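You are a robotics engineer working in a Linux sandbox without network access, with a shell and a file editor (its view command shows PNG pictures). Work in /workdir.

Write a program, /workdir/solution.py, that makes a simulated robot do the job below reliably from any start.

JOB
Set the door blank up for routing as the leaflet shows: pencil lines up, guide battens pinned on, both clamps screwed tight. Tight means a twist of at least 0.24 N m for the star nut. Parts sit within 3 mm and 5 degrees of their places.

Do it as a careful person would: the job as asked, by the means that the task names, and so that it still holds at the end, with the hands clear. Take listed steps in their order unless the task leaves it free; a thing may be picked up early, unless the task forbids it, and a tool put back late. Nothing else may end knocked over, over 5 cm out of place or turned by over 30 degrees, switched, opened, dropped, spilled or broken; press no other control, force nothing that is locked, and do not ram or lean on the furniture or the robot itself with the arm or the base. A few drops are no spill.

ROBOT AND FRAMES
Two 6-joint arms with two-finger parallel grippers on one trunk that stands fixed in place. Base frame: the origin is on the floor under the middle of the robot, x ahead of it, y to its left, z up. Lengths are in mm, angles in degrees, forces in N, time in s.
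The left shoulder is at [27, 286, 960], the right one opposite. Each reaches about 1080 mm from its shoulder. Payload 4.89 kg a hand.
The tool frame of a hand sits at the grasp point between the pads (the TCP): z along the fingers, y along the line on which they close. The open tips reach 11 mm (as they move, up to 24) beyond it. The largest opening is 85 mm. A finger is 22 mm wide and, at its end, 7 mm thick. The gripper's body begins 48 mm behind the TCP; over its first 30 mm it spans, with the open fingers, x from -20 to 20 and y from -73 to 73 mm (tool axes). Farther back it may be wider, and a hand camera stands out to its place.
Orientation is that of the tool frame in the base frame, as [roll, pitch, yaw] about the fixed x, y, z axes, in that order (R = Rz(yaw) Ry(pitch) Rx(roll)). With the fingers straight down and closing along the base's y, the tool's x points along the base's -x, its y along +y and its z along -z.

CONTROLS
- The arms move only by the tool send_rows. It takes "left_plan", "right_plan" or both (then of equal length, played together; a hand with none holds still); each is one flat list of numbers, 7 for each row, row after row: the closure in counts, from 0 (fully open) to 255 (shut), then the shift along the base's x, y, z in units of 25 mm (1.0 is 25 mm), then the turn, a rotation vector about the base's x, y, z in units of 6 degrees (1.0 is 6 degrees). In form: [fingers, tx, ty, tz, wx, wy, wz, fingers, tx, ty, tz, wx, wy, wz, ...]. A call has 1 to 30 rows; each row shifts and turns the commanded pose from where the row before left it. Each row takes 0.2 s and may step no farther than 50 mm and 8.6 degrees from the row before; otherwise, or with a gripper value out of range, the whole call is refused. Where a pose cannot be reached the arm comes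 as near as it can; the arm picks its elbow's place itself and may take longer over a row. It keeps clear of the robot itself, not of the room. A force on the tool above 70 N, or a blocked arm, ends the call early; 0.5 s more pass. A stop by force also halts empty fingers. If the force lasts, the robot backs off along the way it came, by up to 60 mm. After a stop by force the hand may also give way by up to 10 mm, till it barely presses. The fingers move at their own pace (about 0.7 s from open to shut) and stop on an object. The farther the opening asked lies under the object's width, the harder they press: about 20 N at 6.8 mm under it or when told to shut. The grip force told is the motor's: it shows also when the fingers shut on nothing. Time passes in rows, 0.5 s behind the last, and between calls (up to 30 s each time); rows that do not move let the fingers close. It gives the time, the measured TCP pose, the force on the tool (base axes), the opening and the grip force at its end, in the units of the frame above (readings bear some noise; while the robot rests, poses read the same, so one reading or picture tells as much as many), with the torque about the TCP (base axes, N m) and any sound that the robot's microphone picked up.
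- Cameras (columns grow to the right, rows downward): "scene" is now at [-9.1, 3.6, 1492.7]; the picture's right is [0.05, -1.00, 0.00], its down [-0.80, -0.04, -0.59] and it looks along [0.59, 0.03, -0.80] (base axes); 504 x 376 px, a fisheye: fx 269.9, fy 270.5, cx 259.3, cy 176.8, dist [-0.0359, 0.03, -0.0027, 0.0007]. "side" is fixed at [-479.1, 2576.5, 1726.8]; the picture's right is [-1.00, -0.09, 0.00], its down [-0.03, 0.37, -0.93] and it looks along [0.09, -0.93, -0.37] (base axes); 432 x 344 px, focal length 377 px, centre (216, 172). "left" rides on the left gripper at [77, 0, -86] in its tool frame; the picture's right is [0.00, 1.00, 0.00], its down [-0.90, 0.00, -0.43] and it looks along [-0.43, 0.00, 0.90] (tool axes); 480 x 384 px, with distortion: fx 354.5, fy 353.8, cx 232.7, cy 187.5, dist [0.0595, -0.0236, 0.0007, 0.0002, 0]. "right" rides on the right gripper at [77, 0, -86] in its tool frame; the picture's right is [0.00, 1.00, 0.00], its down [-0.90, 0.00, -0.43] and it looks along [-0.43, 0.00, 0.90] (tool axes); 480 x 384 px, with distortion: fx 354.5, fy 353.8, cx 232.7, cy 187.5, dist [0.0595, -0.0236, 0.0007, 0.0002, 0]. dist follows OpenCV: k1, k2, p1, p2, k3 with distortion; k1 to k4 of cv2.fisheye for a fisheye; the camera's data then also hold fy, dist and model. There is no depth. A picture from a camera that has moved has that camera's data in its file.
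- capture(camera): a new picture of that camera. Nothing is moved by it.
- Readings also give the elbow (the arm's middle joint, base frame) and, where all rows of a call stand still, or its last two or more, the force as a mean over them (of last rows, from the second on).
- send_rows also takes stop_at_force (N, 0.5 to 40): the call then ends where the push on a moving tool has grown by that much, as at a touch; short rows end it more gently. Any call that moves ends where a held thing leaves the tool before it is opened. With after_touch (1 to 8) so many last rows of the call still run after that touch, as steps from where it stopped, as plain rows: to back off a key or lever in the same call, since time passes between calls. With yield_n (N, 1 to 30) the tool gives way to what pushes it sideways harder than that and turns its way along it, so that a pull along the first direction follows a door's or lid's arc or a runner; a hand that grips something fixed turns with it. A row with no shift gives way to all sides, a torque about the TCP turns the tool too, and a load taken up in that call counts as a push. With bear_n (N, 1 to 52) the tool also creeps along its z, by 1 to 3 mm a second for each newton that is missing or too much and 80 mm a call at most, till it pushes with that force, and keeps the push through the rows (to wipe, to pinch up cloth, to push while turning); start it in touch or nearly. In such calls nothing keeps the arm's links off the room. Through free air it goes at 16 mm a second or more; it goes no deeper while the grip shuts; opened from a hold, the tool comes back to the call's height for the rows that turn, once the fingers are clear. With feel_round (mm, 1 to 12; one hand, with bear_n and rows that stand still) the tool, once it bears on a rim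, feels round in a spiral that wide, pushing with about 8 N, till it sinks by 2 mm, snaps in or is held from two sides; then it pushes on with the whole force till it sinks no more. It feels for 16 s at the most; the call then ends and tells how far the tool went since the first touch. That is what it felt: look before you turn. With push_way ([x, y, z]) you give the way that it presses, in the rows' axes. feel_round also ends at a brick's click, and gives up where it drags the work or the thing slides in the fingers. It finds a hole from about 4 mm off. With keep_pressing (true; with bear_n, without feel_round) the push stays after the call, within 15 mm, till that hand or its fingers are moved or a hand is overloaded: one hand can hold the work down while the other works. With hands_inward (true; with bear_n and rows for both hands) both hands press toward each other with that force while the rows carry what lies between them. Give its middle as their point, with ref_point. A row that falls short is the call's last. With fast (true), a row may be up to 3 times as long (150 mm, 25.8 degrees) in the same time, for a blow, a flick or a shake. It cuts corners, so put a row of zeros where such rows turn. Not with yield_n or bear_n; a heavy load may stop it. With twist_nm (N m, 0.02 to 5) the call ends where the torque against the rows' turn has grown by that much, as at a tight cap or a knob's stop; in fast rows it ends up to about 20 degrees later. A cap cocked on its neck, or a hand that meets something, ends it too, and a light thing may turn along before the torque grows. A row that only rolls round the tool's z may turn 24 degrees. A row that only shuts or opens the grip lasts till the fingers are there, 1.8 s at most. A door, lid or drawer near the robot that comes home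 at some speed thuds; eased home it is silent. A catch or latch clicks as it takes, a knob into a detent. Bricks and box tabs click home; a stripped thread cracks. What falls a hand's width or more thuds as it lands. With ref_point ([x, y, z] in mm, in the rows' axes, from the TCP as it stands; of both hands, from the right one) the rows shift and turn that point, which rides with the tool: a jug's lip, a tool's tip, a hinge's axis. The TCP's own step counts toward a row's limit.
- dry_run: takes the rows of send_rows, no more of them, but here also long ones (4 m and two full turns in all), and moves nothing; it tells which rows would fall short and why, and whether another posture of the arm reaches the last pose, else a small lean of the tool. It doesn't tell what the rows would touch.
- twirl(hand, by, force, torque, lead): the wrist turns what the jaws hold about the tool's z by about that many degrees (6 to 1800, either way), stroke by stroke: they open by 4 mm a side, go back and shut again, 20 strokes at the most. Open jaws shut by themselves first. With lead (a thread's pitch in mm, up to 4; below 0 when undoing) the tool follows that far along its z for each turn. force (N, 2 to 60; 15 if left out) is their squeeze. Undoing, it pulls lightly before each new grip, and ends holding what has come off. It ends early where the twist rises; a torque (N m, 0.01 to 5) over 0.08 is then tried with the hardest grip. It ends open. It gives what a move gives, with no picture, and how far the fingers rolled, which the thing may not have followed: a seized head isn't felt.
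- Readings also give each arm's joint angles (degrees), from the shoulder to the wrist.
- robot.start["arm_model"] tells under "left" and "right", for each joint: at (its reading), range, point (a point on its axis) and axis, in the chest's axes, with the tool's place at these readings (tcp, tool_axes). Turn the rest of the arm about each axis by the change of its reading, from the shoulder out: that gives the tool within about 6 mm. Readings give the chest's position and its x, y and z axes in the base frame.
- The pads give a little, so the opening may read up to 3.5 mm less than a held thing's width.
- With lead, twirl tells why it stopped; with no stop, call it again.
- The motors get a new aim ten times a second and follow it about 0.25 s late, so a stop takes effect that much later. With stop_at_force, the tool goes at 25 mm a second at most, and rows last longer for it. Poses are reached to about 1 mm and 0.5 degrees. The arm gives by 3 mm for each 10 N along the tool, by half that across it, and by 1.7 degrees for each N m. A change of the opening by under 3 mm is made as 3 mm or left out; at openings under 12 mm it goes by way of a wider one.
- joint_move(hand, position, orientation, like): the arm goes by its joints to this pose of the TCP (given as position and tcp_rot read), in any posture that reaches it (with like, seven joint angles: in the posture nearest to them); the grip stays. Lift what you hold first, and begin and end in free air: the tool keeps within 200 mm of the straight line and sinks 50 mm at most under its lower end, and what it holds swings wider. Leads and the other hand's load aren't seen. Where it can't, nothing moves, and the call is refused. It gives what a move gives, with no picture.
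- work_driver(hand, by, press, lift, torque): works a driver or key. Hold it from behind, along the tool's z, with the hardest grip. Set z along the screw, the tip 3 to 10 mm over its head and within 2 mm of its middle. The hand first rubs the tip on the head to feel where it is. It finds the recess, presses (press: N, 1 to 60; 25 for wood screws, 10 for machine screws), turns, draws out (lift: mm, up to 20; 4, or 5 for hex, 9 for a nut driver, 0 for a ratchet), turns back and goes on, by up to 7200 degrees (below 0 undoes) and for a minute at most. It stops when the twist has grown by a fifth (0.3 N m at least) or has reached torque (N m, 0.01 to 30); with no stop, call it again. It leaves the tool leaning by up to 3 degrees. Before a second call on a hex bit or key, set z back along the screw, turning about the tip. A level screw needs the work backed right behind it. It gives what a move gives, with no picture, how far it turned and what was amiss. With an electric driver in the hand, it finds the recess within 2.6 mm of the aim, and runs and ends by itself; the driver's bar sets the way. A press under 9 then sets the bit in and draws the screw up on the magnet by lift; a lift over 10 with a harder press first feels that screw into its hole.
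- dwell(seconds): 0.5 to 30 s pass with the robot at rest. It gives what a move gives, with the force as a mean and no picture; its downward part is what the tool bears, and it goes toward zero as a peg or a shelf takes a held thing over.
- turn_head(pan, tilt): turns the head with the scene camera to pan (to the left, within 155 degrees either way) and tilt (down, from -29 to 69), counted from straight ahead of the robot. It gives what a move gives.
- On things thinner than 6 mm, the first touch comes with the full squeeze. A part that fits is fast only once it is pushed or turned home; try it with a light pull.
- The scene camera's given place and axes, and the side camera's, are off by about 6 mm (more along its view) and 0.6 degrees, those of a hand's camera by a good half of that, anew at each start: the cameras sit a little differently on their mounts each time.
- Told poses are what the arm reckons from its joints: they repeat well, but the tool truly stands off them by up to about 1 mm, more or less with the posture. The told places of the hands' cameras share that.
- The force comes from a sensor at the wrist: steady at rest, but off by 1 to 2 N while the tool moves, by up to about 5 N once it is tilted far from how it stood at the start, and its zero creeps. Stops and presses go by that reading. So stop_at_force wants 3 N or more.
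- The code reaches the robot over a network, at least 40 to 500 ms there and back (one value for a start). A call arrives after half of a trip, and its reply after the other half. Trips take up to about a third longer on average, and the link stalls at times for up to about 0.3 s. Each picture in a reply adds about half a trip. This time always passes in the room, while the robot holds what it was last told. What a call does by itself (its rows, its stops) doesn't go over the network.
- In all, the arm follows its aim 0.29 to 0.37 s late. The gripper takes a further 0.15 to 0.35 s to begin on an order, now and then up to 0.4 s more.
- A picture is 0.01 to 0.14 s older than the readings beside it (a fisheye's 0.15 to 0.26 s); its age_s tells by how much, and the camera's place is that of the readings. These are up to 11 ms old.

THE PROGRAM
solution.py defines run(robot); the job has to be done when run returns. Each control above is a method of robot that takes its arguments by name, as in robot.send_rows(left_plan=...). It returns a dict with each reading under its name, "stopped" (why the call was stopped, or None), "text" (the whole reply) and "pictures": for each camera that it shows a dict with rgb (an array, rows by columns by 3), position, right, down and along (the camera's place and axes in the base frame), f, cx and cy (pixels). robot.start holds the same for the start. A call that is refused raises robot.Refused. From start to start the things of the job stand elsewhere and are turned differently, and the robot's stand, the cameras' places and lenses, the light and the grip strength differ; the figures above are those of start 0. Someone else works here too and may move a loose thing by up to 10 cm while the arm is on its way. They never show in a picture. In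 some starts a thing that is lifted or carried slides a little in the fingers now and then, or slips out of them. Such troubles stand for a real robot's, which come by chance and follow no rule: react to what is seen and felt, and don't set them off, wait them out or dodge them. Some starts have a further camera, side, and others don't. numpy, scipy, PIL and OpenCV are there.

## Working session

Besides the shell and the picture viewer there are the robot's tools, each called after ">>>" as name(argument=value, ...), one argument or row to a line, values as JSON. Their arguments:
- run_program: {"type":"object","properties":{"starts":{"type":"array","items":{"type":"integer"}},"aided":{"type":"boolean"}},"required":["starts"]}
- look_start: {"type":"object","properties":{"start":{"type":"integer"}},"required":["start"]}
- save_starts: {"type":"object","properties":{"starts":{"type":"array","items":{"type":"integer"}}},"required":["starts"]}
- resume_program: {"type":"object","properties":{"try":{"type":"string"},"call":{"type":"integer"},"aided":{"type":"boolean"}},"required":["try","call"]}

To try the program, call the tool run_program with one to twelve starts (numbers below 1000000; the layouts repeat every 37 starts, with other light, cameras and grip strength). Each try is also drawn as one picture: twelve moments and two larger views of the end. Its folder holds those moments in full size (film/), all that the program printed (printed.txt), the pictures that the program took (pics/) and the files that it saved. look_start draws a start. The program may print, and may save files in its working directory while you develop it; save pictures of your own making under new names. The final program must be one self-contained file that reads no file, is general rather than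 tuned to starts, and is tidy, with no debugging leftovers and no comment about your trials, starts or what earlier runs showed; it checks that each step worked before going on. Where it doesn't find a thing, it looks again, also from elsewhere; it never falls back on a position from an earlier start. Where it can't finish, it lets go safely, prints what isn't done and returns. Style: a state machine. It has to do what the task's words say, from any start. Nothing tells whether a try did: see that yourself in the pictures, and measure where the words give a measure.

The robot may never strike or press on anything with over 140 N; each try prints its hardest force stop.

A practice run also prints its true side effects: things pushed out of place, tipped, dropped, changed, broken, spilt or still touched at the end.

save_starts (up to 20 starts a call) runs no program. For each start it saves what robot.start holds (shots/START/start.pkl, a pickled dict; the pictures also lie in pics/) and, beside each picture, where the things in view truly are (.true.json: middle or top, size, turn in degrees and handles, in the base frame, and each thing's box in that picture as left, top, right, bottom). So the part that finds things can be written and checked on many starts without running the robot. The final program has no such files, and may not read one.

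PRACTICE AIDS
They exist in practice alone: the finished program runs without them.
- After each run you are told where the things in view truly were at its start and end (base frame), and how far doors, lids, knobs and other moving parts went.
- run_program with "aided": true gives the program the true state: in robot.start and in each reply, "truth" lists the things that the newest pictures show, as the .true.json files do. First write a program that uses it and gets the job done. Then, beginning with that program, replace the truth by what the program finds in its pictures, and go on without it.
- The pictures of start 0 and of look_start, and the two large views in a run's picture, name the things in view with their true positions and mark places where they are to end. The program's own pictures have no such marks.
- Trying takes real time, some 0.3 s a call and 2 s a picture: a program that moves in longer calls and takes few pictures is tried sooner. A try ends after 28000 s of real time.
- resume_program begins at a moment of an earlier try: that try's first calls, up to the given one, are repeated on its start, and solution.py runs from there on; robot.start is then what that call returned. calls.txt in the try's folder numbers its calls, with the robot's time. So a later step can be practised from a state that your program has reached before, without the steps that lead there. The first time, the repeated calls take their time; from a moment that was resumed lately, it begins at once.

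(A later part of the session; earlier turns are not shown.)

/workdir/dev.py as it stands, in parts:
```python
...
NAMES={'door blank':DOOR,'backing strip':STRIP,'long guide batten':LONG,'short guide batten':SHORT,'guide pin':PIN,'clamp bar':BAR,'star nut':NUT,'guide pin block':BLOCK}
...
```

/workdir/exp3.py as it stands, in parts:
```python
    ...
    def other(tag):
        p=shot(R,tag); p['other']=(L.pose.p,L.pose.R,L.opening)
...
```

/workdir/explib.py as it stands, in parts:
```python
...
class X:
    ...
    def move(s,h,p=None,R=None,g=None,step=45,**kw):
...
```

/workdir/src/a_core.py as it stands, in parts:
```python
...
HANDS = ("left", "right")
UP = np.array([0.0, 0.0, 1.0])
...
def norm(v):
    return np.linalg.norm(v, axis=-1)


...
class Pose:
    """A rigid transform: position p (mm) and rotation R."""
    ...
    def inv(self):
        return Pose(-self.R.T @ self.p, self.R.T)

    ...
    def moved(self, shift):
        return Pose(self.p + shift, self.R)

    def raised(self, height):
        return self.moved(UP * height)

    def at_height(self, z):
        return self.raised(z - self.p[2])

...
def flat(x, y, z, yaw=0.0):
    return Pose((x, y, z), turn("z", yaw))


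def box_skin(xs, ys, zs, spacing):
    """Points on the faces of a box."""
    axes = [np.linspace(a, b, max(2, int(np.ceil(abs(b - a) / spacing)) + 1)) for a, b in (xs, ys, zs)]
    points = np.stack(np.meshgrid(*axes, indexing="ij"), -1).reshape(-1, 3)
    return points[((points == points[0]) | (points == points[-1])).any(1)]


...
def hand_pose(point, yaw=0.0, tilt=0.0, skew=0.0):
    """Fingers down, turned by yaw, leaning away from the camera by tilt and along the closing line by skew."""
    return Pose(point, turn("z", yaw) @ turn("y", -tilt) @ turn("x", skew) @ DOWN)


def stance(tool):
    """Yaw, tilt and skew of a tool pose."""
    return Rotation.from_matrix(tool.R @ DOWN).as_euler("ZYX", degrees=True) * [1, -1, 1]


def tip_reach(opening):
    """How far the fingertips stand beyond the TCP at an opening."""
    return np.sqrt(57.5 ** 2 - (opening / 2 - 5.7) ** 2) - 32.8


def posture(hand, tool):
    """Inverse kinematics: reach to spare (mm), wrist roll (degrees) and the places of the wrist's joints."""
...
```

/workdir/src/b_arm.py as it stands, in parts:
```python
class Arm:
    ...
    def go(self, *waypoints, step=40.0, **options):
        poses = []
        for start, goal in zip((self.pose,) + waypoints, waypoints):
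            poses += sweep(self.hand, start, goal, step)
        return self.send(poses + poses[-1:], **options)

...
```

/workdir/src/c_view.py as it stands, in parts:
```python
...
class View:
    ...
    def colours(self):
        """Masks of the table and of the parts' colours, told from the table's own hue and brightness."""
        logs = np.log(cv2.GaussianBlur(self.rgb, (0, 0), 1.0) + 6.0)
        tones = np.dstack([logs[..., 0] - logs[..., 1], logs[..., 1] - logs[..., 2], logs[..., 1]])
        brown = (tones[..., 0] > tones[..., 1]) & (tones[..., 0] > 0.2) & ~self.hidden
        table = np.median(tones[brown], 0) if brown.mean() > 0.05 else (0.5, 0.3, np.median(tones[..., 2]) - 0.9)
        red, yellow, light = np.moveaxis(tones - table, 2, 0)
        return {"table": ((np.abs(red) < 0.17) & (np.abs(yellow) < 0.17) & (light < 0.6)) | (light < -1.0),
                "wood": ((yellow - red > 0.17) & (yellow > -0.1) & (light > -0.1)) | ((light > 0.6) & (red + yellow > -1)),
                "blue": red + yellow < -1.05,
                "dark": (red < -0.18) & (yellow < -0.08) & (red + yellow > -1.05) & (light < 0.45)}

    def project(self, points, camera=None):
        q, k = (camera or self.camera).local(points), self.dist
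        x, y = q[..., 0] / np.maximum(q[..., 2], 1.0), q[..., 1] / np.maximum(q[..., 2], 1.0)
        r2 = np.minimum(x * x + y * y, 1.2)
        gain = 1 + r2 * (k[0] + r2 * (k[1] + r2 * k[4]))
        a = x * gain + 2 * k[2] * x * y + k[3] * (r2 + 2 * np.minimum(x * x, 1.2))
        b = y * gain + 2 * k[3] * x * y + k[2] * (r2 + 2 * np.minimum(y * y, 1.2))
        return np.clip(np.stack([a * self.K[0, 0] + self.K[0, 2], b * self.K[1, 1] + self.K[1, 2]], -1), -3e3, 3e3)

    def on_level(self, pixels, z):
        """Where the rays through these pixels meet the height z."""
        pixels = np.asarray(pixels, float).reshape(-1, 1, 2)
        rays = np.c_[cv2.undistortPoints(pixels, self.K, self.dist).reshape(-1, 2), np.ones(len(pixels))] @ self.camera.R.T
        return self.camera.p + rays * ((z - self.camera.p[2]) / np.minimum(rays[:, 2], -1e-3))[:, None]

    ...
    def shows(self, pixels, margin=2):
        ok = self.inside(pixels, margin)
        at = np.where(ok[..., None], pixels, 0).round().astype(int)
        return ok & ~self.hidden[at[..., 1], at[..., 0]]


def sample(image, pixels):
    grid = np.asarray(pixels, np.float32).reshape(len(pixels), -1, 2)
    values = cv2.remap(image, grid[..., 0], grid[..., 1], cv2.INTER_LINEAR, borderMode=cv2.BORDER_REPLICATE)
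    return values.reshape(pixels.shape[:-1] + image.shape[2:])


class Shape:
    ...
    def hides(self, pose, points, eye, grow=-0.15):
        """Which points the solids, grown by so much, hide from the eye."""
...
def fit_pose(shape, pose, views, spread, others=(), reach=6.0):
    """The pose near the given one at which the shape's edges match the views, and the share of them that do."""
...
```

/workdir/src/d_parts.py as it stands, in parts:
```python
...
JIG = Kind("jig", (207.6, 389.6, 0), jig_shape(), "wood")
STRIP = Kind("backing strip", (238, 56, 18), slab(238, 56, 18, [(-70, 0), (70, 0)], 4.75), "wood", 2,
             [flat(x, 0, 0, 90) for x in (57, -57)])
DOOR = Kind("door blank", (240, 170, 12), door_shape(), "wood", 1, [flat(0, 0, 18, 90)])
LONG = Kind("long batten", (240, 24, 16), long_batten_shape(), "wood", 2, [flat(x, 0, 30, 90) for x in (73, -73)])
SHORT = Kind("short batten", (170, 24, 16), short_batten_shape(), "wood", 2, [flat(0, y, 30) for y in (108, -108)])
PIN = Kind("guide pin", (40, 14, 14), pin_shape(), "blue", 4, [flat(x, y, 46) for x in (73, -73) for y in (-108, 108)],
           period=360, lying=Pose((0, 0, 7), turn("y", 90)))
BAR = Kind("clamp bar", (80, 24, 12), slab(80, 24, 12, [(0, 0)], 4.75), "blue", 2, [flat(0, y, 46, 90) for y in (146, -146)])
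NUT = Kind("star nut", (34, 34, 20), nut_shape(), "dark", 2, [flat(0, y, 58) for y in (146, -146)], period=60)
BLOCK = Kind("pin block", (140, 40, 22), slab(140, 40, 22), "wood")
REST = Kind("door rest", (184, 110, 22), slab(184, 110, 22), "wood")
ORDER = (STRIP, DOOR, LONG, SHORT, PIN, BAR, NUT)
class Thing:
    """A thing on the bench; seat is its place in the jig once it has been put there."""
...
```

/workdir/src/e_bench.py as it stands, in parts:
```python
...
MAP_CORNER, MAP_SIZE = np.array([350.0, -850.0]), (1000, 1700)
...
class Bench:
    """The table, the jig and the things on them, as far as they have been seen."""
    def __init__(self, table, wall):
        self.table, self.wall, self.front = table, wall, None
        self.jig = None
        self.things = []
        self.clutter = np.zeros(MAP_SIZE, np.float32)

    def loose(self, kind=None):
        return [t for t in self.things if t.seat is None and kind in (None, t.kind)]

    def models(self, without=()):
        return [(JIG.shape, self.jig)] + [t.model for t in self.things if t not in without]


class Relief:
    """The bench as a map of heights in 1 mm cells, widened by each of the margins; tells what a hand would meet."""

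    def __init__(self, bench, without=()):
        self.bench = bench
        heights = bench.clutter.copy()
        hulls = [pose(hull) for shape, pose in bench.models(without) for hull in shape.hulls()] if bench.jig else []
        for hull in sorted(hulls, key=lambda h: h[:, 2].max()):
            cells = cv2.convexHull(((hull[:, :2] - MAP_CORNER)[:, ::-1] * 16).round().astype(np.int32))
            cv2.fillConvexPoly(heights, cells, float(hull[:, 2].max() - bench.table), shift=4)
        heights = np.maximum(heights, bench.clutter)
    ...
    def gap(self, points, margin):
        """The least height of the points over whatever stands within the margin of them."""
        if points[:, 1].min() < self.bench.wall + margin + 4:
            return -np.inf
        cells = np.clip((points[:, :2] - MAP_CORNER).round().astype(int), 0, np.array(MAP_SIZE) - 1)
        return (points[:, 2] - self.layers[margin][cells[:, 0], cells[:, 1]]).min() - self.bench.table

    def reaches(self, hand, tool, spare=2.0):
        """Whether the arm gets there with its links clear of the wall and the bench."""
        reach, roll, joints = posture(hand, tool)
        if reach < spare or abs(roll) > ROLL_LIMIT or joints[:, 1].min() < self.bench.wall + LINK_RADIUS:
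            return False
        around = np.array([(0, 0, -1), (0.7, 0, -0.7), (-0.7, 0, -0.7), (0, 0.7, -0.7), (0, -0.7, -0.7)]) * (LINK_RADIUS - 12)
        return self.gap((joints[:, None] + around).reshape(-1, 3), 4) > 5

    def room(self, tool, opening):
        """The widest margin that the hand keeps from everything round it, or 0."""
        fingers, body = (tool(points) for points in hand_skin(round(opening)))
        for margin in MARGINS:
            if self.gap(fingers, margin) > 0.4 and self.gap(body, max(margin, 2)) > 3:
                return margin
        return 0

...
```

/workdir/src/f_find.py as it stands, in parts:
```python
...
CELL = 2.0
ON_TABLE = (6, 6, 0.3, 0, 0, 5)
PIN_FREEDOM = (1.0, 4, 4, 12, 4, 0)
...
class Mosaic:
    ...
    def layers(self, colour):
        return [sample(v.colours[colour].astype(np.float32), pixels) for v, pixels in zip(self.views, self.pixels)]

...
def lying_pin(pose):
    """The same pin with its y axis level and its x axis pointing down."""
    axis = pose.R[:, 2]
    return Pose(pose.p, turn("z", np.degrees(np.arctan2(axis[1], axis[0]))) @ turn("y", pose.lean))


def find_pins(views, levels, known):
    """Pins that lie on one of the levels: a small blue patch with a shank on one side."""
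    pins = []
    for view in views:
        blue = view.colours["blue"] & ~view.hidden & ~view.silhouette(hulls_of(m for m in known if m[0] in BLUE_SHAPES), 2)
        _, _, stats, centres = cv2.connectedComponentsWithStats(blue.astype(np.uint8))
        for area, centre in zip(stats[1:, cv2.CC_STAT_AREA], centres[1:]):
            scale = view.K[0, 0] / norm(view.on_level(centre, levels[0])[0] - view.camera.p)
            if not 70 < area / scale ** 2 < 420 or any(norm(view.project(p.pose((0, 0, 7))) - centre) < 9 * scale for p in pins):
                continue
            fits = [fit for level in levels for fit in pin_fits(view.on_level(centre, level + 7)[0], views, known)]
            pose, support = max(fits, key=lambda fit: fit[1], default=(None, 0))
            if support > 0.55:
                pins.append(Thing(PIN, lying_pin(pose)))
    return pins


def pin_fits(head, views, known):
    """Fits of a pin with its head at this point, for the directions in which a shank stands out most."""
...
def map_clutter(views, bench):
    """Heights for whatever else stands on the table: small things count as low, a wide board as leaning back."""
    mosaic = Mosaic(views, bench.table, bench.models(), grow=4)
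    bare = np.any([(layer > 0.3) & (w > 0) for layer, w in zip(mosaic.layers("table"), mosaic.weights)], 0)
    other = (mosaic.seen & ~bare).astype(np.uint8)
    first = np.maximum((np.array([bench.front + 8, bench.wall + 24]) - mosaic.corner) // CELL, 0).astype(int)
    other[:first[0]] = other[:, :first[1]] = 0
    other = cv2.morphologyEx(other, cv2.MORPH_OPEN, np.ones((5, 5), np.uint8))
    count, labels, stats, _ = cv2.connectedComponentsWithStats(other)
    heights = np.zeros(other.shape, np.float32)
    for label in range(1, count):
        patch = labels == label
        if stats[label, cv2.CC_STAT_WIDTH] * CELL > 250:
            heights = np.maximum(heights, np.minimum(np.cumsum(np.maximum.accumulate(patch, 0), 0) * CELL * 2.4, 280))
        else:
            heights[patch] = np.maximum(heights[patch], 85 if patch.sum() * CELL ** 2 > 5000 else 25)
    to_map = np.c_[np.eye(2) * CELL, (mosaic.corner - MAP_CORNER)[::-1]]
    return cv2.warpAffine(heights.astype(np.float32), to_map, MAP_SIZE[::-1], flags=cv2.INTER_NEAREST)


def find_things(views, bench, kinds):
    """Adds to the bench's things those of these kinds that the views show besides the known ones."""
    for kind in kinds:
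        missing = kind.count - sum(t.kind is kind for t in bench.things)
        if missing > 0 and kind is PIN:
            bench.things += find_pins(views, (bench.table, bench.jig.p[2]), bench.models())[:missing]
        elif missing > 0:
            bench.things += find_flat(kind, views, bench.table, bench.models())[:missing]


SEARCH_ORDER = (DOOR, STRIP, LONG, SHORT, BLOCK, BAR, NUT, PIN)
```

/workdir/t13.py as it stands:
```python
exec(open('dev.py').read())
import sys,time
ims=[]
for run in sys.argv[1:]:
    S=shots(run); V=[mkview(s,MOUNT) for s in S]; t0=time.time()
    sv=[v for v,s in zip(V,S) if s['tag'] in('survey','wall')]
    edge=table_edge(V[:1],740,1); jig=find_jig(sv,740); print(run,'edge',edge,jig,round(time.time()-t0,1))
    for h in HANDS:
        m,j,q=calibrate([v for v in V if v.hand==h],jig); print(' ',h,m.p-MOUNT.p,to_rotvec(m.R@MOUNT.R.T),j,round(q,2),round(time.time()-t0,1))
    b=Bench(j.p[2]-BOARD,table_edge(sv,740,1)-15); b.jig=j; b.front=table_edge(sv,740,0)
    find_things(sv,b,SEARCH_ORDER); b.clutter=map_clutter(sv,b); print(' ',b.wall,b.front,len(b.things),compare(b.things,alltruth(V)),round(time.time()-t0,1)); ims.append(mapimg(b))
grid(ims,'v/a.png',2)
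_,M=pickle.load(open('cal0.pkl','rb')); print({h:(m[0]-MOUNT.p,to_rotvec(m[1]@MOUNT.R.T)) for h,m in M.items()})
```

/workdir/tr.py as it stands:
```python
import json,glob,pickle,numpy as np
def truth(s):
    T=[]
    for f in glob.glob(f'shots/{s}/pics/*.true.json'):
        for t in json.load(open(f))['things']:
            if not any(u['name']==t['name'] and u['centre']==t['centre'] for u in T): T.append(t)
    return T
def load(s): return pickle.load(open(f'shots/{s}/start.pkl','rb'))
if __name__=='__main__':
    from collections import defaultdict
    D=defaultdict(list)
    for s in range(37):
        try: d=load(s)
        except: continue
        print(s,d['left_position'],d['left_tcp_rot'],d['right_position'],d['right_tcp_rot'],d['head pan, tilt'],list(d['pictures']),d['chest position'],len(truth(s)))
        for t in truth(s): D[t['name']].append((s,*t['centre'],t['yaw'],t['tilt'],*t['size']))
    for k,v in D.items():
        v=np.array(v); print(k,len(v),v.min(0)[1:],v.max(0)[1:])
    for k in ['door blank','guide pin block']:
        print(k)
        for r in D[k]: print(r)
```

View /workdir/v/a.png

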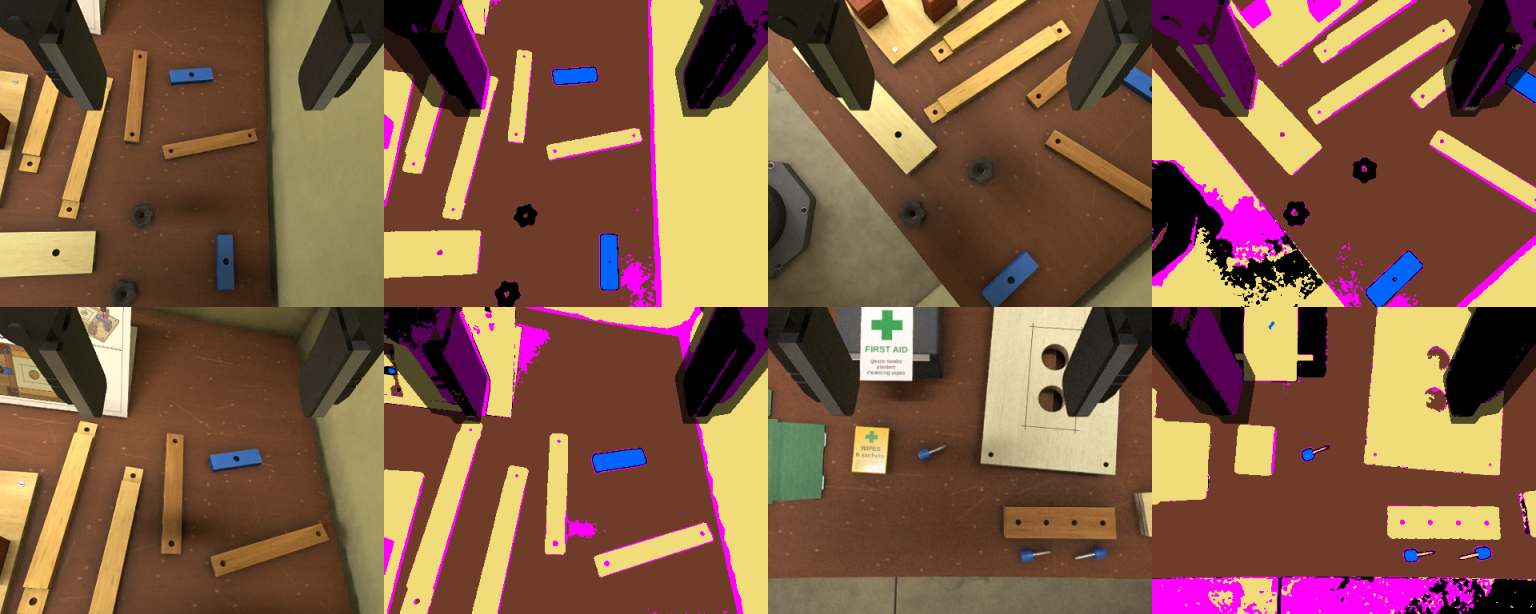

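```bash
cd /workdir && python3 - <<'EOF'
s=open('/workdir/src/f_find.py').read()
s=s.replace('''    bare = np.any([(layer > 0.3) & (w > 0) for layer, w in zip(mosaic.layers("table"), mosaic.weights)], 0)
''','''    bare = np.any([(layer < 0.5) & (w > 0) for layer, w in zip(mosaic.layers("any"), mosaic.weights)], 0)
''')
s=s.replace('''    heights = np.zeros(other.shape, np.float32)
    for label in range(1, count):
        patch = labels == label
        if stats[label, cv2.CC_STAT_WIDTH] * CELL > 250:
            heights = np.maximum(heights, np.minimum(np.cumsum(np.maximum.accumulate(patch, 0), 0) * CELL * 2.4, 280))
        else:
            heights[patch] = np.maximum(heights[patch], 85 if patch.sum() * CELL ** 2 > 5000 else 25)
    to_map = np.c_[np.eye(2) * CELL, (mosaic.corner - MAP_CORNER)[::-1]]
    return cv2.warpAffine(heights.astype(np.float32), to_map, MAP_SIZE[::-1], flags=cv2.INTER_NEAREST)
''','''    heights = np.zeros(other.shape + (2,), np.float32)
    for label in range(1, count):
        patch = labels == label
        if stats[label, cv2.CC_STAT_WIDTH] * CELL > 250:
            heights[patch, 1] = 1
        else:
            heights[patch, 0] = 85 if patch.sum() * CELL ** 2 > 5000 else 25
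    to_map = np.c_[np.eye(2) * CELL, (mosaic.corner - MAP_CORNER)[::-1]]
    heights, board = cv2.split(cv2.warpAffine(heights, to_map, MAP_SIZE[::-1], flags=cv2.INTER_NEAREST))
    bench.backdrop = np.maximum.accumulate(board, 0) > 0
    bench.clutter = np.maximum(heights, np.minimum(2.4 * np.cumsum(bench.backdrop, 0), 280)).astype(np.float32)
''')
s=s.replace('''def find_pins(views, levels, known):
    """Pins that lie on one of the levels: a small blue patch with a shank on one side."""
    pins = []
''','''def find_pins(views, bench):
    """Pins that lie on the table or on the jig: a small blue patch with a shank on one side."""
    pins, known = [], bench.models()
    levels = [bench.table] + [bench.jig.p[2] + z for z in (0, 18, 30, 46)]
''')
s=s.replace('''            scale = view.K[0, 0] / norm(view.on_level(centre, levels[0])[0] - view.camera.p)
            if not 70 < area / scale ** 2 < 420 or any(norm(view.project(p.pose((0, 0, 7))) - centre) < 9 * scale for p in pins):
                continue
            fits = [fit for level in levels for fit in pin_fits(view.on_level(centre, level + 7)[0], views, known)]
            pose, support = max(fits, key=lambda fit: fit[1], default=(None, 0))
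            if support > 0.55:
                pins.append(Thing(PIN, lying_pin(pose)))
    return pins
''','''            heads = [view.on_level(centre, level + 7)[0] for level in levels]
            scale = view.K[0, 0] / norm(heads[0] - view.camera.p)
            if (not 70 < area / scale ** 2 < 480 or not bench.on_table(heads[0])
                    or any(norm(view.project(pose((0, 0, 7))) - centre) < 9 * scale for pose, _ in pins)):
                continue
            heads = [h for h in heads if abs(h[2] - 7 - bench.top_near(h)) < 3 or h is heads[0]]
            best = max((fit for head in heads for fit in pin_fits(head, views, known)), key=lambda fit: fit[1], default=(0, 0))
            if best[1] > 0.55:
                pins.append(best)
    return [Thing(PIN, lying_pin(pose)) for pose, _ in sorted(pins, key=lambda fit: -fit[1])]
''')
s=s.replace("find_pins(views, (bench.table, bench.jig.p[2]), bench.models())[:missing]","find_pins(views, bench)[:missing]")
s=s.replace("SEARCH_ORDER = (DOOR, STRIP, LONG, SHORT, BLOCK, BAR, NUT, PIN)\n",'''FLAT_KINDS = (DOOR, STRIP, LONG, SHORT, BLOCK, BAR, NUT)


def colour_share(thing, views, others):
    """How much of the thing's top the views show, and how much of that has its colour."""
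    length, width, height = thing.kind.size
    if thing.kind is PIN:
        points = thing.pose(box_skin((-2, 2), (-2, 2), (4, 10), 2.0))
    else:
        points = thing.pose(box_skin((5 - length / 2, length / 2 - 5), (7 - width / 2, width / 2 - 7), (height - 1,) * 2, 5.0))
    seen, coloured = np.zeros(len(points), bool), np.zeros(len(points), bool)
    for view in views:
        pixels = view.project(points)
        shown = view.shows(pixels)
        for shape, pose in others:
            shown &= ~shape.hides(pose, points, view.camera.p)
        seen |= shown
        coloured |= shown & (sample(view.colours[thing.kind.colour].astype(np.float32), pixels) > 0.5)
    return seen.mean(), coloured.sum() / max(1, seen.sum())


def refit(thing, views, bench):
    """Brings a loose thing's pose up to date; tells whether it still lies about there."""
    others = bench.models([thing])
    pose, support = fit_pose(thing.kind.shape, thing.pose, views, PIN_FREEDOM if thing.kind is PIN else ON_TABLE, others, 7.0)
    trial = Thing(thing.kind, lying_pin(pose) if thing.kind is PIN else pose)
    if support < 0.5 or colour_share(trial, views, others)[1] < 0.6:
        return False
    thing.pose = trial.pose
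    return True


def refresh(views, bench, wanted=None):
    """Follows the loose things in view; returns those that have gone from their places."""
    gone = []
    for thing in bench.loose():
        seen, coloured = colour_share(thing, views, bench.models([thing]))
        if (seen > 0.6 or thing is wanted) and not refit(thing, views, bench) and (coloured < 0.85 or thing is wanted):
            gone.append(thing)
    bench.things = [t for t in bench.things if t not in gone]
    find_things(views, bench, FLAT_KINDS + (PIN,))
    return gone
''')
open('/workdir/src/f_find.py','w').write(s)
s=open('/workdir/src/c_view.py').read()
a=s.index('        return {"table"'); b=s.index('    def project')
s=s[:a]+'''        wood = ((yellow - red > 0.2) & (yellow > -0.1) & (light > -0.1)) | ((light > 0.6) & (red + yellow > -1.05))
        blue = red + yellow < -1.05
        dark = (red < -0.18) & (yellow < -0.08) & ~blue & (light < 0.45)
        return {"table": (np.abs(red) < 0.2) & (np.abs(yellow) < 0.2) & (light < 0.6),
                "wood": wood, "blue": blue, "dark": dark, "any": wood | blue | dark}

'''+s[b:]
open('/workdir/src/c_view.py','w').write(s)
s=open('/workdir/src/e_bench.py').read()
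s=s.replace('''        self.clutter = np.zeros(MAP_SIZE, np.float32)
''','''        self.clutter = np.zeros(MAP_SIZE, np.float32)
        self.backdrop = np.zeros(MAP_SIZE, bool)
''')
s=s.replace('''

class Relief:''','''
    def on_table(self, point):
        """Whether the point lies over the table, and not behind the foot of the leaflet."""
        return point[0] > self.front - 15 and point[1] > self.wall and not self.backdrop[tuple(map_cells(point))]

    def top_near(self, point):
        """The height of the jig, or of what has been seated in it, under the point."""
        local = self.jig.local(point)
        tops = [t.pose.p[2] + t.kind.size[2] for t in self.things
                if t.seat is not None and (np.abs(t.pose.local(point)[:2]) < t.kind.size[:2] / 2).all()]
        return max(tops, default=self.jig.p[2] if (np.abs(local[:2]) < JIG.size[:2] / 2).all() else self.table)


def map_cells(points):
    return np.clip((points[..., :2] - MAP_CORNER).round().astype(int), 0, np.array(MAP_SIZE) - 1)


class Relief:''')
s=s.replace("cells = np.clip((points[:, :2] - MAP_CORNER).round().astype(int), 0, np.array(MAP_SIZE) - 1)\n        return (points","cells = map_cells(points)\n        return (points")
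open('/workdir/src/e_bench.py','w').write(s)
s=open('/workdir/t13.py').read()
s=s.replace("find_things(sv,b,SEARCH_ORDER); b.clutter=map_clutter(sv,b);","find_things(sv,b,FLAT_KINDS); map_clutter(sv,b); find_things(sv,b,(PIN,)); map_clutter(sv,b); pickle.dump((b.table,b.wall,b.front,(j.p,j.R),[(t.kind.name,t.pose.p,t.pose.R) for t in b.things],b.clutter),open(run+'/bench.pkl','wb'));").replace("\n_,M=pickle","\n#")
open('/workdir/t13.py','w').write(s)
EOF
cat > src/g_plan.py <<'EOF'


# ---------------------------------------------------------------- choosing grips

HOVER = 42.0
ROOM_COST = {8: 0.0, 4: 0.3, 2: 1.5, 1: 4.0, 0: np.inf}

# The way into a seat, as (shift toward the jig's middle, height) of the part; the last is where it is let go.
WAYS_IN = {STRIP: ((2.5, 48), (2.5, 14), (0, 13), (0, 0)),
           DOOR: ((0, 29), (0, 0)),
           LONG: ((2.5, 17), (2.5, 2), (-0.4, 1), (-0.4, 0)),
           SHORT: ((-2.0, 14), (-2.0, 6), (0, 5.5), (0, 0)),
           PIN: ((0, 31), (0, 11)),
           BAR: ((0, 34), (0, 0)),
           NUT: ((0, 22), (0, 12))}


class Grip:
    """A way to hold a thing, given by the point between the fingertips as the thing lies; some suit its seat too."""

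    def __init__(self, kind, x, y, low, angles, width, cost, seats, slack=((18, 0), (11, 0.3), (6, 1.5))):
        yaw, tilt, skew = angles
        self.slack = ((8, 0.3),) if skew else slack
        rise = 11 * abs(np.sin(np.radians(tilt))) + (width / 2 + 11.5) * abs(np.sin(np.radians(skew)))
        tool = hand_pose((x, y, low + rise), yaw, tilt, skew)
        self.pose = kind.lying.inv() * tool.moved(-tip_reach(width) * tool.R[:, 2])
        self.width, self.seats = width, seats
        self.cost = cost + abs(skew) * 0.4


@lru_cache(maxsize=None)
def grips(kind):
    """All grips for a kind, the best first."""
    length, width, _ = kind.size
    tilts = [(tilt, (tilt / 18) ** 2) for tilt in (0, 8, 15, 22, 30, 38, 45, -8, -15, -22, -30, -40)]
    if kind is DOOR:
        found = [Grip(kind, 0, 0, 2.0, (90, tilt, skew), 28, cost, True, ((14.5, 0),))
                 for tilt, cost in tilts if abs(tilt) < 25 for skew in (0,)]
    elif kind is NUT:
        found = [Grip(kind, 0, 0, max(2.0, 7 - abs(tilt) / 5), (0, tilt, 0), 32.5, cost, tilt == 0) for tilt, cost in tilts]
    elif kind is PIN:
        found = [Grip(kind, 8 + 11 * np.cos(np.radians(tilt)) * -1, 0, 1.2, (0, tilt, 0), 14, abs(tilt + 45) / 10, True)
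                 for tilt in (-45, -38, -52)]
        found += [Grip(kind, x, 0, 1.5, (yaw, tilt, 0), 14, cost + abs(x - 7) / 5, False)
                  for x in (7, 12, 2, 16, -2) for yaw in (0, 180) for tilt, cost in tilts if abs(tilt) < 25]
        found += [Grip(kind, -6, y, 1.5, (yaw, tilt, 0), 40, cost + 2.5 + abs(y) / 4, False)
                  for y in (0, 4, -4, 7, -7) for yaw in (90, -90) for tilt, cost in tilts if abs(tilt) < 25]
    else:
        least = {STRIP: 0, LONG: 38, SHORT: 5, BAR: 0}[kind]
        offsets = np.arange(least % 12 - (length / 2 + 2) // 12 * 12, length / 2 + 3, 12)
        found = [Grip(kind, -offset, 0, 1.8, (0, tilt, skew), width, cost + (abs(offset) / (length / 4)) ** 2,
                      skew == 0 and -25 < tilt < 35 and least - 1 < offset < least + 38 and offset < length / 2 - 12)
                 for offset in offsets if abs(offset) < length / 2 + 3 for tilt, cost in tilts for skew in (0, 7, -7, 13, -13)]
    return sorted(found, key=lambda grip: grip.cost)


def variants(kind, pose, standing=False):
    """The poses that look the same."""
    turns = (0, 20, -20, 40, -40, 60, -60) if standing and kind is PIN else range(0, 360, kind.period)
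    return [pose * flat(0, 0, 0, yaw) for yaw in turns]


def hold_cost(relief, hand, tool, grip, hover=HOVER):
    """How tight the tool pose is for the open hand (infinite if it won't do), and the best opening for it."""
    if not (relief.reaches(hand, tool) and relief.reaches(hand, tool.raised(hover))):
        return np.inf, None
    strain = max(0.0, 12 - posture(hand, tool)[0]) / 12 + (abs(posture(hand, tool)[1]) / 200) ** 2
    return min((strain + cost + ROOM_COST[relief.room(tool, grip.width + slack)], grip.width + slack)
               for slack, cost in grip.slack)


class Move:
    """One thing taken by one hand to its seat or, with no seat, to a free place on the table."""

    def __init__(self, cost, hand, thing, source, grip, opening, target=None, seat=None, release=None):
        self.cost, self.hand, self.thing, self.grip, self.opening = cost, hand, thing, grip, opening
        self.twist = thing.pose.inv() * source
        self.target, self.seat, self.release = target, seat, release

    @property
    def tool(self):
        return self.thing.pose * self.twist * self.grip.pose


def seating_move(relief, thing, seat, bound=np.inf):
    """The best way to take the thing straight to its seat; the target is given in the jig's frame."""
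    kind, best = thing.kind, None
    top, low = WAYS_IN[kind][0][1], WAYS_IN[kind][-1][1]
    for grip, hand in itertools.product((g for g in grips(kind) if g.seats), HANDS):
        if grip.cost >= bound:
            break
        ends = [(*hold_cost(relief, hand, (relief.bench.jig * target).raised(low) * grip.pose, grip, top - low + 10), target)
                for target in variants(kind, seat, standing=True)]
        end_cost, release, target = min(ends, key=lambda end: end[0])
        for source in variants(kind, thing.pose) if np.isfinite(end_cost) else ():
            cost, opening = hold_cost(relief, hand, source * grip.pose, grip)
            if grip.cost + end_cost + cost < bound:
                bound = grip.cost + end_cost + cost
                best = Move(bound, hand, thing, source, grip, opening, target, seat, release)
    return best


def free_places(relief, kind):
    """Poses on the open table before the jig with room round the thing, those near the middle first."""
    bench = relief.bench
    skin = box_skin(*zip(kind.skin.min(0) - 12, kind.skin.max(0) + 12), 12.0)
    middle = (bench.front + bench.jig.p[0] - JIG.size[0] / 2) / 2
    spots = itertools.product((0, 20, -20), range(-360, 361, 40), range(0, 360 if kind is PIN else 180, 45))
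    for dx, dy, yaw in sorted(spots, key=lambda s: abs(s[0]) * 3 + abs(s[1]) + 30 * (s[2] % 90 > 0)):
        pose = flat(middle + dx, bench.jig.p[1] + dy, bench.table, yaw) * kind.lying
        footprint = pose(skin) * [1, 1, 0] + UP * (bench.table + 1)
        if footprint[:, 0].min() > bench.front + 10 and relief.gap(footprint, 8) > 0:
            yield pose


def staging_move(relief, thing, seat):
    """A way to lay the thing down where it can be taken to its seat from."""
    kind, picks, bound = thing.kind, [], np.inf
    for grip in grips(kind):
        if grip.cost > bound + 1:
            break
        for hand, source in itertools.product(HANDS, variants(kind, thing.pose)):
            cost, opening = hold_cost(relief, hand, source * grip.pose, grip)
            if np.isfinite(cost):
                picks.append(Move(grip.cost + cost, hand, thing, source, grip, opening))
                bound = min(bound, grip.cost + cost)
    best, tried = None, 0
    for place in free_places(relief, kind) if picks else ():
        options = [(pick.cost + hold_cost(relief, pick.hand, target * pick.grip.pose, pick.grip)[0], i, target)
                   for i, pick in enumerate(sorted(picks, key=lambda p: p.cost)[:4]) for target in variants(kind, place)]
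        cost, i, target = min(options, key=lambda option: option[0])
        onward = np.isfinite(cost) and seating_move(relief, Thing(kind, place), seat)
        if onward and (best is None or cost + onward.cost < best[0] - 0.1):
            best = cost + onward.cost, sorted(picks, key=lambda p: p.cost)[i], target
        tried += bool(onward)
        if tried >= 5:
            break
    if best is None:
        return None
    cost, move, move.target = best
    move.cost, move.release = cost + 2, move.opening
    return move


def best_move(bench, things, seat):
    """The best move toward filling the seat with one of these things."""
    reliefs = [(Relief(bench, [thing]), thing) for thing in things]
    moves = [move for move in (seating_move(*pair, seat) for pair in reliefs) if move]
    if min((move.cost for move in moves), default=np.inf) > 6:
        moves += [move for move in (staging_move(*pair, seat) for pair in reliefs) if move]
    return min(moves, key=lambda move: move.cost, default=None)
EOF
python3 t13.py runs/006*
cat > t15.py <<'EOF'
exec(open('dev.py').read())
from tr import truth
import sys,time
JY=pickle.load(open('jigs.pkl','rb'))
def bench(s):
    jx,jy=JY[s]; b=Bench(740,jy-620); b.front=596; b.jig=flat(jx,jy,755)
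    for t in truth(s):
        k=NAMES.get(t['name'])
        if k is None: continue
        c=np.array(t['centre'])
        if k is PIN: p=flat(c[0],c[1],c[2]-7,t['yaw']-90)*Pose((6,0,0))*PIN.lying
        else: p=flat(c[0],c[1],c[2]-k.size[2]/2,t['yaw']+(90 if k is SHORT else 0))
        if not any(u.kind is k and norm(u.pose.p-p.p)<5 for u in b.things): b.things.append(Thing(k,p))
    return b
if __name__=='__main__':
  for s in eval(sys.argv[1]):
    b=bench(s); log=[]; t0=time.time()
    for k in ORDER:
        for seat in k.seats:
            for n in range(3):
                if not b.loose(k): break
                m=best_move(b,b.loose(k),seat)
                if m is None: log.append('\033[31mFAIL %s %s\033[0m'%(k.name,[t.pose.p.round()[:2] for t in b.loose(k)])); b.things.remove(b.loose(k)[0]); break
                st=stance(m.tool).round(); 
                if m.seat is None or m.cost>4: log.append('%s%s:%s c%.1f t%d s%d o%d'%('~' if m.seat is None else '',k.name.split()[-1 if k not in(LONG,SHORT,DOOR) else 0],m.hand[0],m.cost,st[1],st[2],m.opening))
                if m.seat is None: m.thing.pose=m.target; continue
                if k is DOOR: b.things.append(Thing(REST,m.thing.pose.at_height(740)))
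                m.thing.pose=b.jig*m.target; m.thing.seat=seat; break
    print(s,'%.0fs'%(time.time()-t0),' | '.join(log),flush=True)
EOF
cat > t16.py <<'EOF'
# coarse jig places from the saved scene pictures (offline only)
exec(open('dev.py').read())
from tr import load
J={}
for s in range(37):
    p=load(s)['pictures']['scene']; R=np.array([p['right'],p['down'],p['along']]); K=np.array([[p['f'],0,p['cx']],[0,p['fy'],p['cy']],[0,0,1.]])
    x,y=np.meshgrid(np.arange(680,1020,2.),np.arange(-320,340,2.),indexing='ij'); P=(np.dstack([x,y,x*0+755])-p['position'])@R.T
    uv=cv2.fisheye.projectPoints(P.reshape(-1,1,3),np.zeros(3),np.zeros(3),K,np.array(p['dist'],float))[0].reshape(x.shape+(2,))
    im=sample(np.log(p['rgb'].astype(np.float32)+6)[...,1],uv); im=np.clip((im-np.percentile(im,15))/(np.percentile(im,75)-np.percentile(im,15)),0,1).astype(np.float32)
    t=np.full((104+6,195+6),-8.,np.float32); t[3:-3,3:-3]=1; t[:3]=-3
    r=cv2.matchTemplate(im,t,cv2.TM_CCORR); _,_,_,(c,w)=cv2.minMaxLoc(r); J[s]=(680+2*(w+55)-1,-320+2*(c+100))
print(J); pickle.dump(J,open('jigs.pkl','wb'))
EOF
python3 t16.py
```

```text
runs/006_start0 edge -648.0 (839.9, -42.7, 751.4; yaw 0.05, lean 0.00) 3.5
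  left [-2.08 -2.52  2.31] [-0.09  0.05 -0.35] (840.2, -39.3, 755.6; yaw 0.10, lean 0.00) 0.94 4.0
  right [ 1.84  2.05 -3.08] [-0.04 -0.26 -0.06] (840.1, -40.3, 755.3; yaw -0.02, lean 0.00) 0.92 4.5
  -661.0 596.0 16 ['off guide pin [-1.7  0.8  0. ]'] 19.6
runs/006_start13 edge -546.0 (837.8, 61.8, 752.4; yaw 0.34, lean 0.00) 3.0
  left [ 1.72 -2.96 -1.93] [-0.16 -0.53  0.29] (839.9, 59.5, 755.2; yaw -0.04, lean 0.00) 0.94 3.3
  right [-6.68 -0.46  4.75] [-0.24 -0.08  0.07] (840.1, 59.7, 755.5; yaw 0.06, lean 0.00) 0.97 3.7
  -559.0 596.0 16 [] 17.9
{0: (869, -60), 1: (867, -30), 2: (883, -42), 3: (869, 8), 4: (887, -2), 5: (833, -40), 6: (863, -26), 7: (879, -38), 8: (867, -50), 9: (875, -34), 10: (871, -64), 11: (855, -38), 12: (865, -36), 13: (849, 76), 14: (841, -30), 15: (849, -22), 16: (857, -44), 17: (845, -34), 18: (841, -46), 19: (853, -40), 20: (861, 34), 21: (855, -28), 22: (837, -40), 23: (855, -28), 24: (839, -32), 25: (875, -114), 26: (849, -36), 27: (843, -44), 28: (861, -42), 29: (829, -40), 30: (857, -118), 31: (841, -38), 32: (853, -46), 33: (831, -34), 34: (857, -48), 35: (859, -28), 36: (843, 0)}
```

```bash
cd /workdir && python3 - <<'EOF'
import pickle
from tr import truth
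J=pickle.load(open('jigs.pkl','rb')); out={}
for s in range(37):
    b=[t for t in truth(s) if t['name']=='guide pin block'][0]
    out[s]=(840,b['centre'][1]-355) if abs(b['centre'][0]-670)<1 and abs(b['yaw']+90)<1 else (855,J[s][1])
print(out); pickle.dump(out,open('jigs.pkl','wb'))
EOF
(python3 t15.py "range(0,37,2)" > v/p0.txt 2>&1 &); python3 t15.py "range(1,37,2)" > v/p1.txt 2>&1; sleep 15; cat v/p0.txt v/p1.txt | sort -n | cut -c1-420
```

```text
{0: (840, -40.0), 1: (840, -40.0), 2: (840, -40.0), 3: (840, 10.0), 4: (855, -2), 5: (840, -40.0), 6: (840, -40.0), 7: (840, -40.0), 8: (840, -40.0), 9: (840, -40.0), 10: (840, -40.0), 11: (840, -40.0), 12: (855, -36), 13: (840, 60.0), 14: (840, -40.0), 15: (840, -40.0), 16: (840, -40.0), 17: (840, -40.0), 18: (840, -40.0), 19: (840, -40.0), 20: (855, 34), 21: (840, -40.0), 22: (840, -40.0), 23: (855, -28), 24: (840, -40.0), 25: (840, -40.0), 26: (855, -36), 27: (840, -40.0), 28: (840, -40.0), 29: (840, -40.0), 30: (840, -40.0), 31: (840, -40.0), 32: (840, -40.0), 33: (855, -34), 34: (840, -40.0), 35: (840, -40.0), 36: (840, 10.0)}
0 4s ~strip:r c4.4 t0 s0 o74 | ~long:r c3.6 t0 s0 o42 | ~pin:l c4.9 t0 s0 o58 | ~pin:l c4.9 t0 s0 o58 | ~bar:r c8.0 t0 s-13 o32 | ~nut:r c2.0 t0 s0 o50
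1 3s ~long:r c5.9 t0 s0 o30 | ~pin:l c4.9 t0 s0 o58 | ~bar:r c6.0 t8 s7 o32 | ~nut:r c2.0 t0 s0 o50
2 2s ~short:r c6.9 t-15 s-7 o32 | ~pin:l c5.3 t8 s0 o58 | ~nut:r c2.0 t0 s0 o50
3 2s short:r c4.5 t22 s0 o35 | ~short:r c8.7 t-8 s-13 o32 | [31mFAIL guide pin [array([789., 215.])][0m | ~nut:r c2.0 t0 s0 o50
4 2s ~pin:l c4.7 t0 s0 o58 | ~nut:r c2.0 t0 s0 o50 | ~nut:r c2.8 t15 s0 o50
5 3s ~long:r c6.8 t-8 s-7 o32 | [31mFAIL long batten [array([964., -32.])][0m | ~nut:r c2.0 t0 s0 o50
6 2s ~long:r c4.6 t8 s0 o42 | short:r c6.0 t-15 s0 o30 | ~pin:l c4.6 t0 s0 o25 | ~nut:r c2.0 t0 s0 o50
7 3s ~pin:l c2.2 t0 s0 o32 | ~pin:l c3.0 t8 s0 o25 | ~pin:l c4.6 t0 s0 o58 | ~nut:r c2.0 t0 s0 o50 | ~nut:r c3.5 t22 s0 o50
8 2s ~pin:l c7.3 t15 s0 o58 | ~nut:r c2.0 t0 s0 o50 | ~nut:r c3.7 t-22 s0 o50
9 2s ~long:r c6.3 t0 s0 o42 | ~nut:r c2.0 t0 s0 o50 | ~nut:r c2.2 t8 s0 o50
10 2s ~pin:l c4.5 t-22 s0 o32 | ~nut:r c2.0 t0 s0 o50
11 2s ~pin:l c5.1 t-8 s0 o58 | [31mFAIL guide pin [array([782., 178.])][0m | ~nut:r c2.0 t0 s0 o50 | ~nut:r c2.7 t15 s0 o50
12 2s ~short:r c9.3 t15 s-13 o32 | ~pin:l c3.5 t0 s0 o32 | [31mFAIL guide pin [array([899., 166.])][0m | ~nut:r c2.0 t0 s0 o50 | ~nut:r c2.2 t8 s0 o50
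13 2s ~long:r c5.7 t8 s0 o42 | ~short:r c8.7 t0 s-13 o32 | bar:r c4.7 t30 s0 o42 | ~bar:r c6.6 t-15 s-7 o32 | ~nut:r c2.0 t0 s0 o50
14 2s ~pin:r c4.9 t0 s0 o58 | ~nut:r c2.0 t0 s0 o50
15 2s ~long:r c3.3 t8 s0 o42 | ~pin:r c9.3 t22 s0 o58 | ~nut:r c2.0 t0 s0 o50
16 3s ~long:r c4.3 t8 s0 o42 | ~short:r c15.4 t-30 s13 o32 | ~bar:r c5.6 t0 s-7 o32 | ~nut:r c2.0 t0 s0 o50 | ~nut:r c2.3 t8 s0 o50
17 3s ~long:r c5.1 t8 s0 o42 | ~short:r c6.5 t-8 s-7 o32 | ~short:r c7.3 t15 s-7 o32 | pin:r c4.5 t-38 s0 o20 | [31mFAIL guide pin [array([708., 318.])][0m | ~nut:r c2.0 t0 s0 o50
18 2s ~long:r c4.3 t8 s0 o42 | ~short:r c7.4 t-15 s-7 o32 | ~pin:l c5.1 t8 s0 o58 | ~nut:r c2.2 t8 s0 o50 | ~nut:r c2.8 t15 s0 o50
19 2s ~long:r c6.9 t0 s0 o42 | ~pin:l c12.2 t-22 s0 o51 | ~nut:r c2.0 t0 s0 o50 | ~nut:r c2.9 t15 s0 o50
20 2s short:r c5.2 t30 s0 o42 | ~nut:r c2.1 t0 s0 o50 | ~nut:r c2.4 t8 s0 o50
21 2s ~long:r c7.2 t0 s0 o35 | ~short:r c8.0 t22 s-7 o32 | ~pin:l c2.2 t0 s0 o32 | ~nut:r c2.0 t0 s0 o50
22 3s ~pin:r c4.8 t8 s0 o25 | ~pin:l c7.5 t15 s0 o58 | [31mFAIL guide pin [array([910., 164.])][0m | ~nut:r c2.1 t0 s0 o50
23 2s ~pin:l c4.9 t0 s0 o58 | ~bar:r c8.1 t38 s0 o42 | ~nut:r c2.0 t0 s0 o50 | ~nut:r c2.8 t15 s0 o50
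24 2s ~pin:l c2.2 t0 s0 o32 | [31mFAIL guide pin [array([719.,  62.])][0m | ~nut:r c2.0 t0 s0 o50 | ~nut:r c2.9 t-15 s0 o50
25 3s ~pin:l c2.2 t0 s0 o32 | ~pin:l c3.9 t0 s0 o25 | ~pin:l c8.0 t8 s0 o58 | ~nut:r c2.0 t0 s0 o50
26 2s ~short:r c7.7 t15 s7 o32 | [31mFAIL guide pin [array([725., 313.])][0m | ~nut:r c2.0 t0 s0 o50
27 4s ~strip:r c4.4 t0 s0 o74 | ~long:r c7.0 t0 s0 o42 | ~pin:l c6.0 t-8 s0 o20 | ~pin:l c12.3 t-22 s0 o51 | ~nut:r c2.0 t0 s0 o50 | ~nut:r c2.2 t8 s0 o50
28 2s ~nut:r c2.0 t0 s0 o50 | ~nut:r c5.4 t22 s0 o43
29 3s ~pin:r c3.0 t8 s0 o25 | [31mFAIL guide pin [array([704., 332.]), array([722.,  99.])][0m | [31mFAIL guide pin [array([722.,  99.])][0m | ~nut:r c2.0 t0 s0 o50 | ~nut:r c2.2 t8 s0 o50
30 3s ~pin:l c8.8 t15 s0 o51 | ~pin:r c9.3 t22 s0 o58 | ~nut:r c2.0 t0 s0 o50 | ~nut:r c2.3 t8 s0 o50
31 3s ~long:r c8.5 t0 s-13 o32 | ~pin:l c3.8 t0 s0 o25 | ~pin:l c4.6 t0 s0 o25 | ~pin:l c6.9 t0 s0 o58 | [31mFAIL guide pin [array([955., 106.])][0m | ~nut:r c2.0 t0 s0 o50
32 2s ~long:r c5.7 t0 s0 o30 | ~short:r c8.9 t-8 s-13 o32 | ~nut:r c2.0 t0 s0 o50
33 1s [31mFAIL short batten [array([1060., -494.])][0m | ~nut:r c2.0 t0 s0 o50
34 2s ~nut:r c2.0 t0 s0 o50 | ~nut:r c2.2 t8 s0 o50
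35 2s ~pin:r c7.0 t22 s0 o32 | ~bar:r c8.0 t0 s-13 o32 | ~bar:r c8.7 t15 s-13 o32 | ~nut:r c2.0 t0 s0 o50
36 3s ~long:r c8.4 t-8 s7 o32 | ~short:r c8.5 t0 s-13 o32 | ~pin:r c3.5 t15 s0 o25 | ~pin:l c5.9 t0 s0 o58
```

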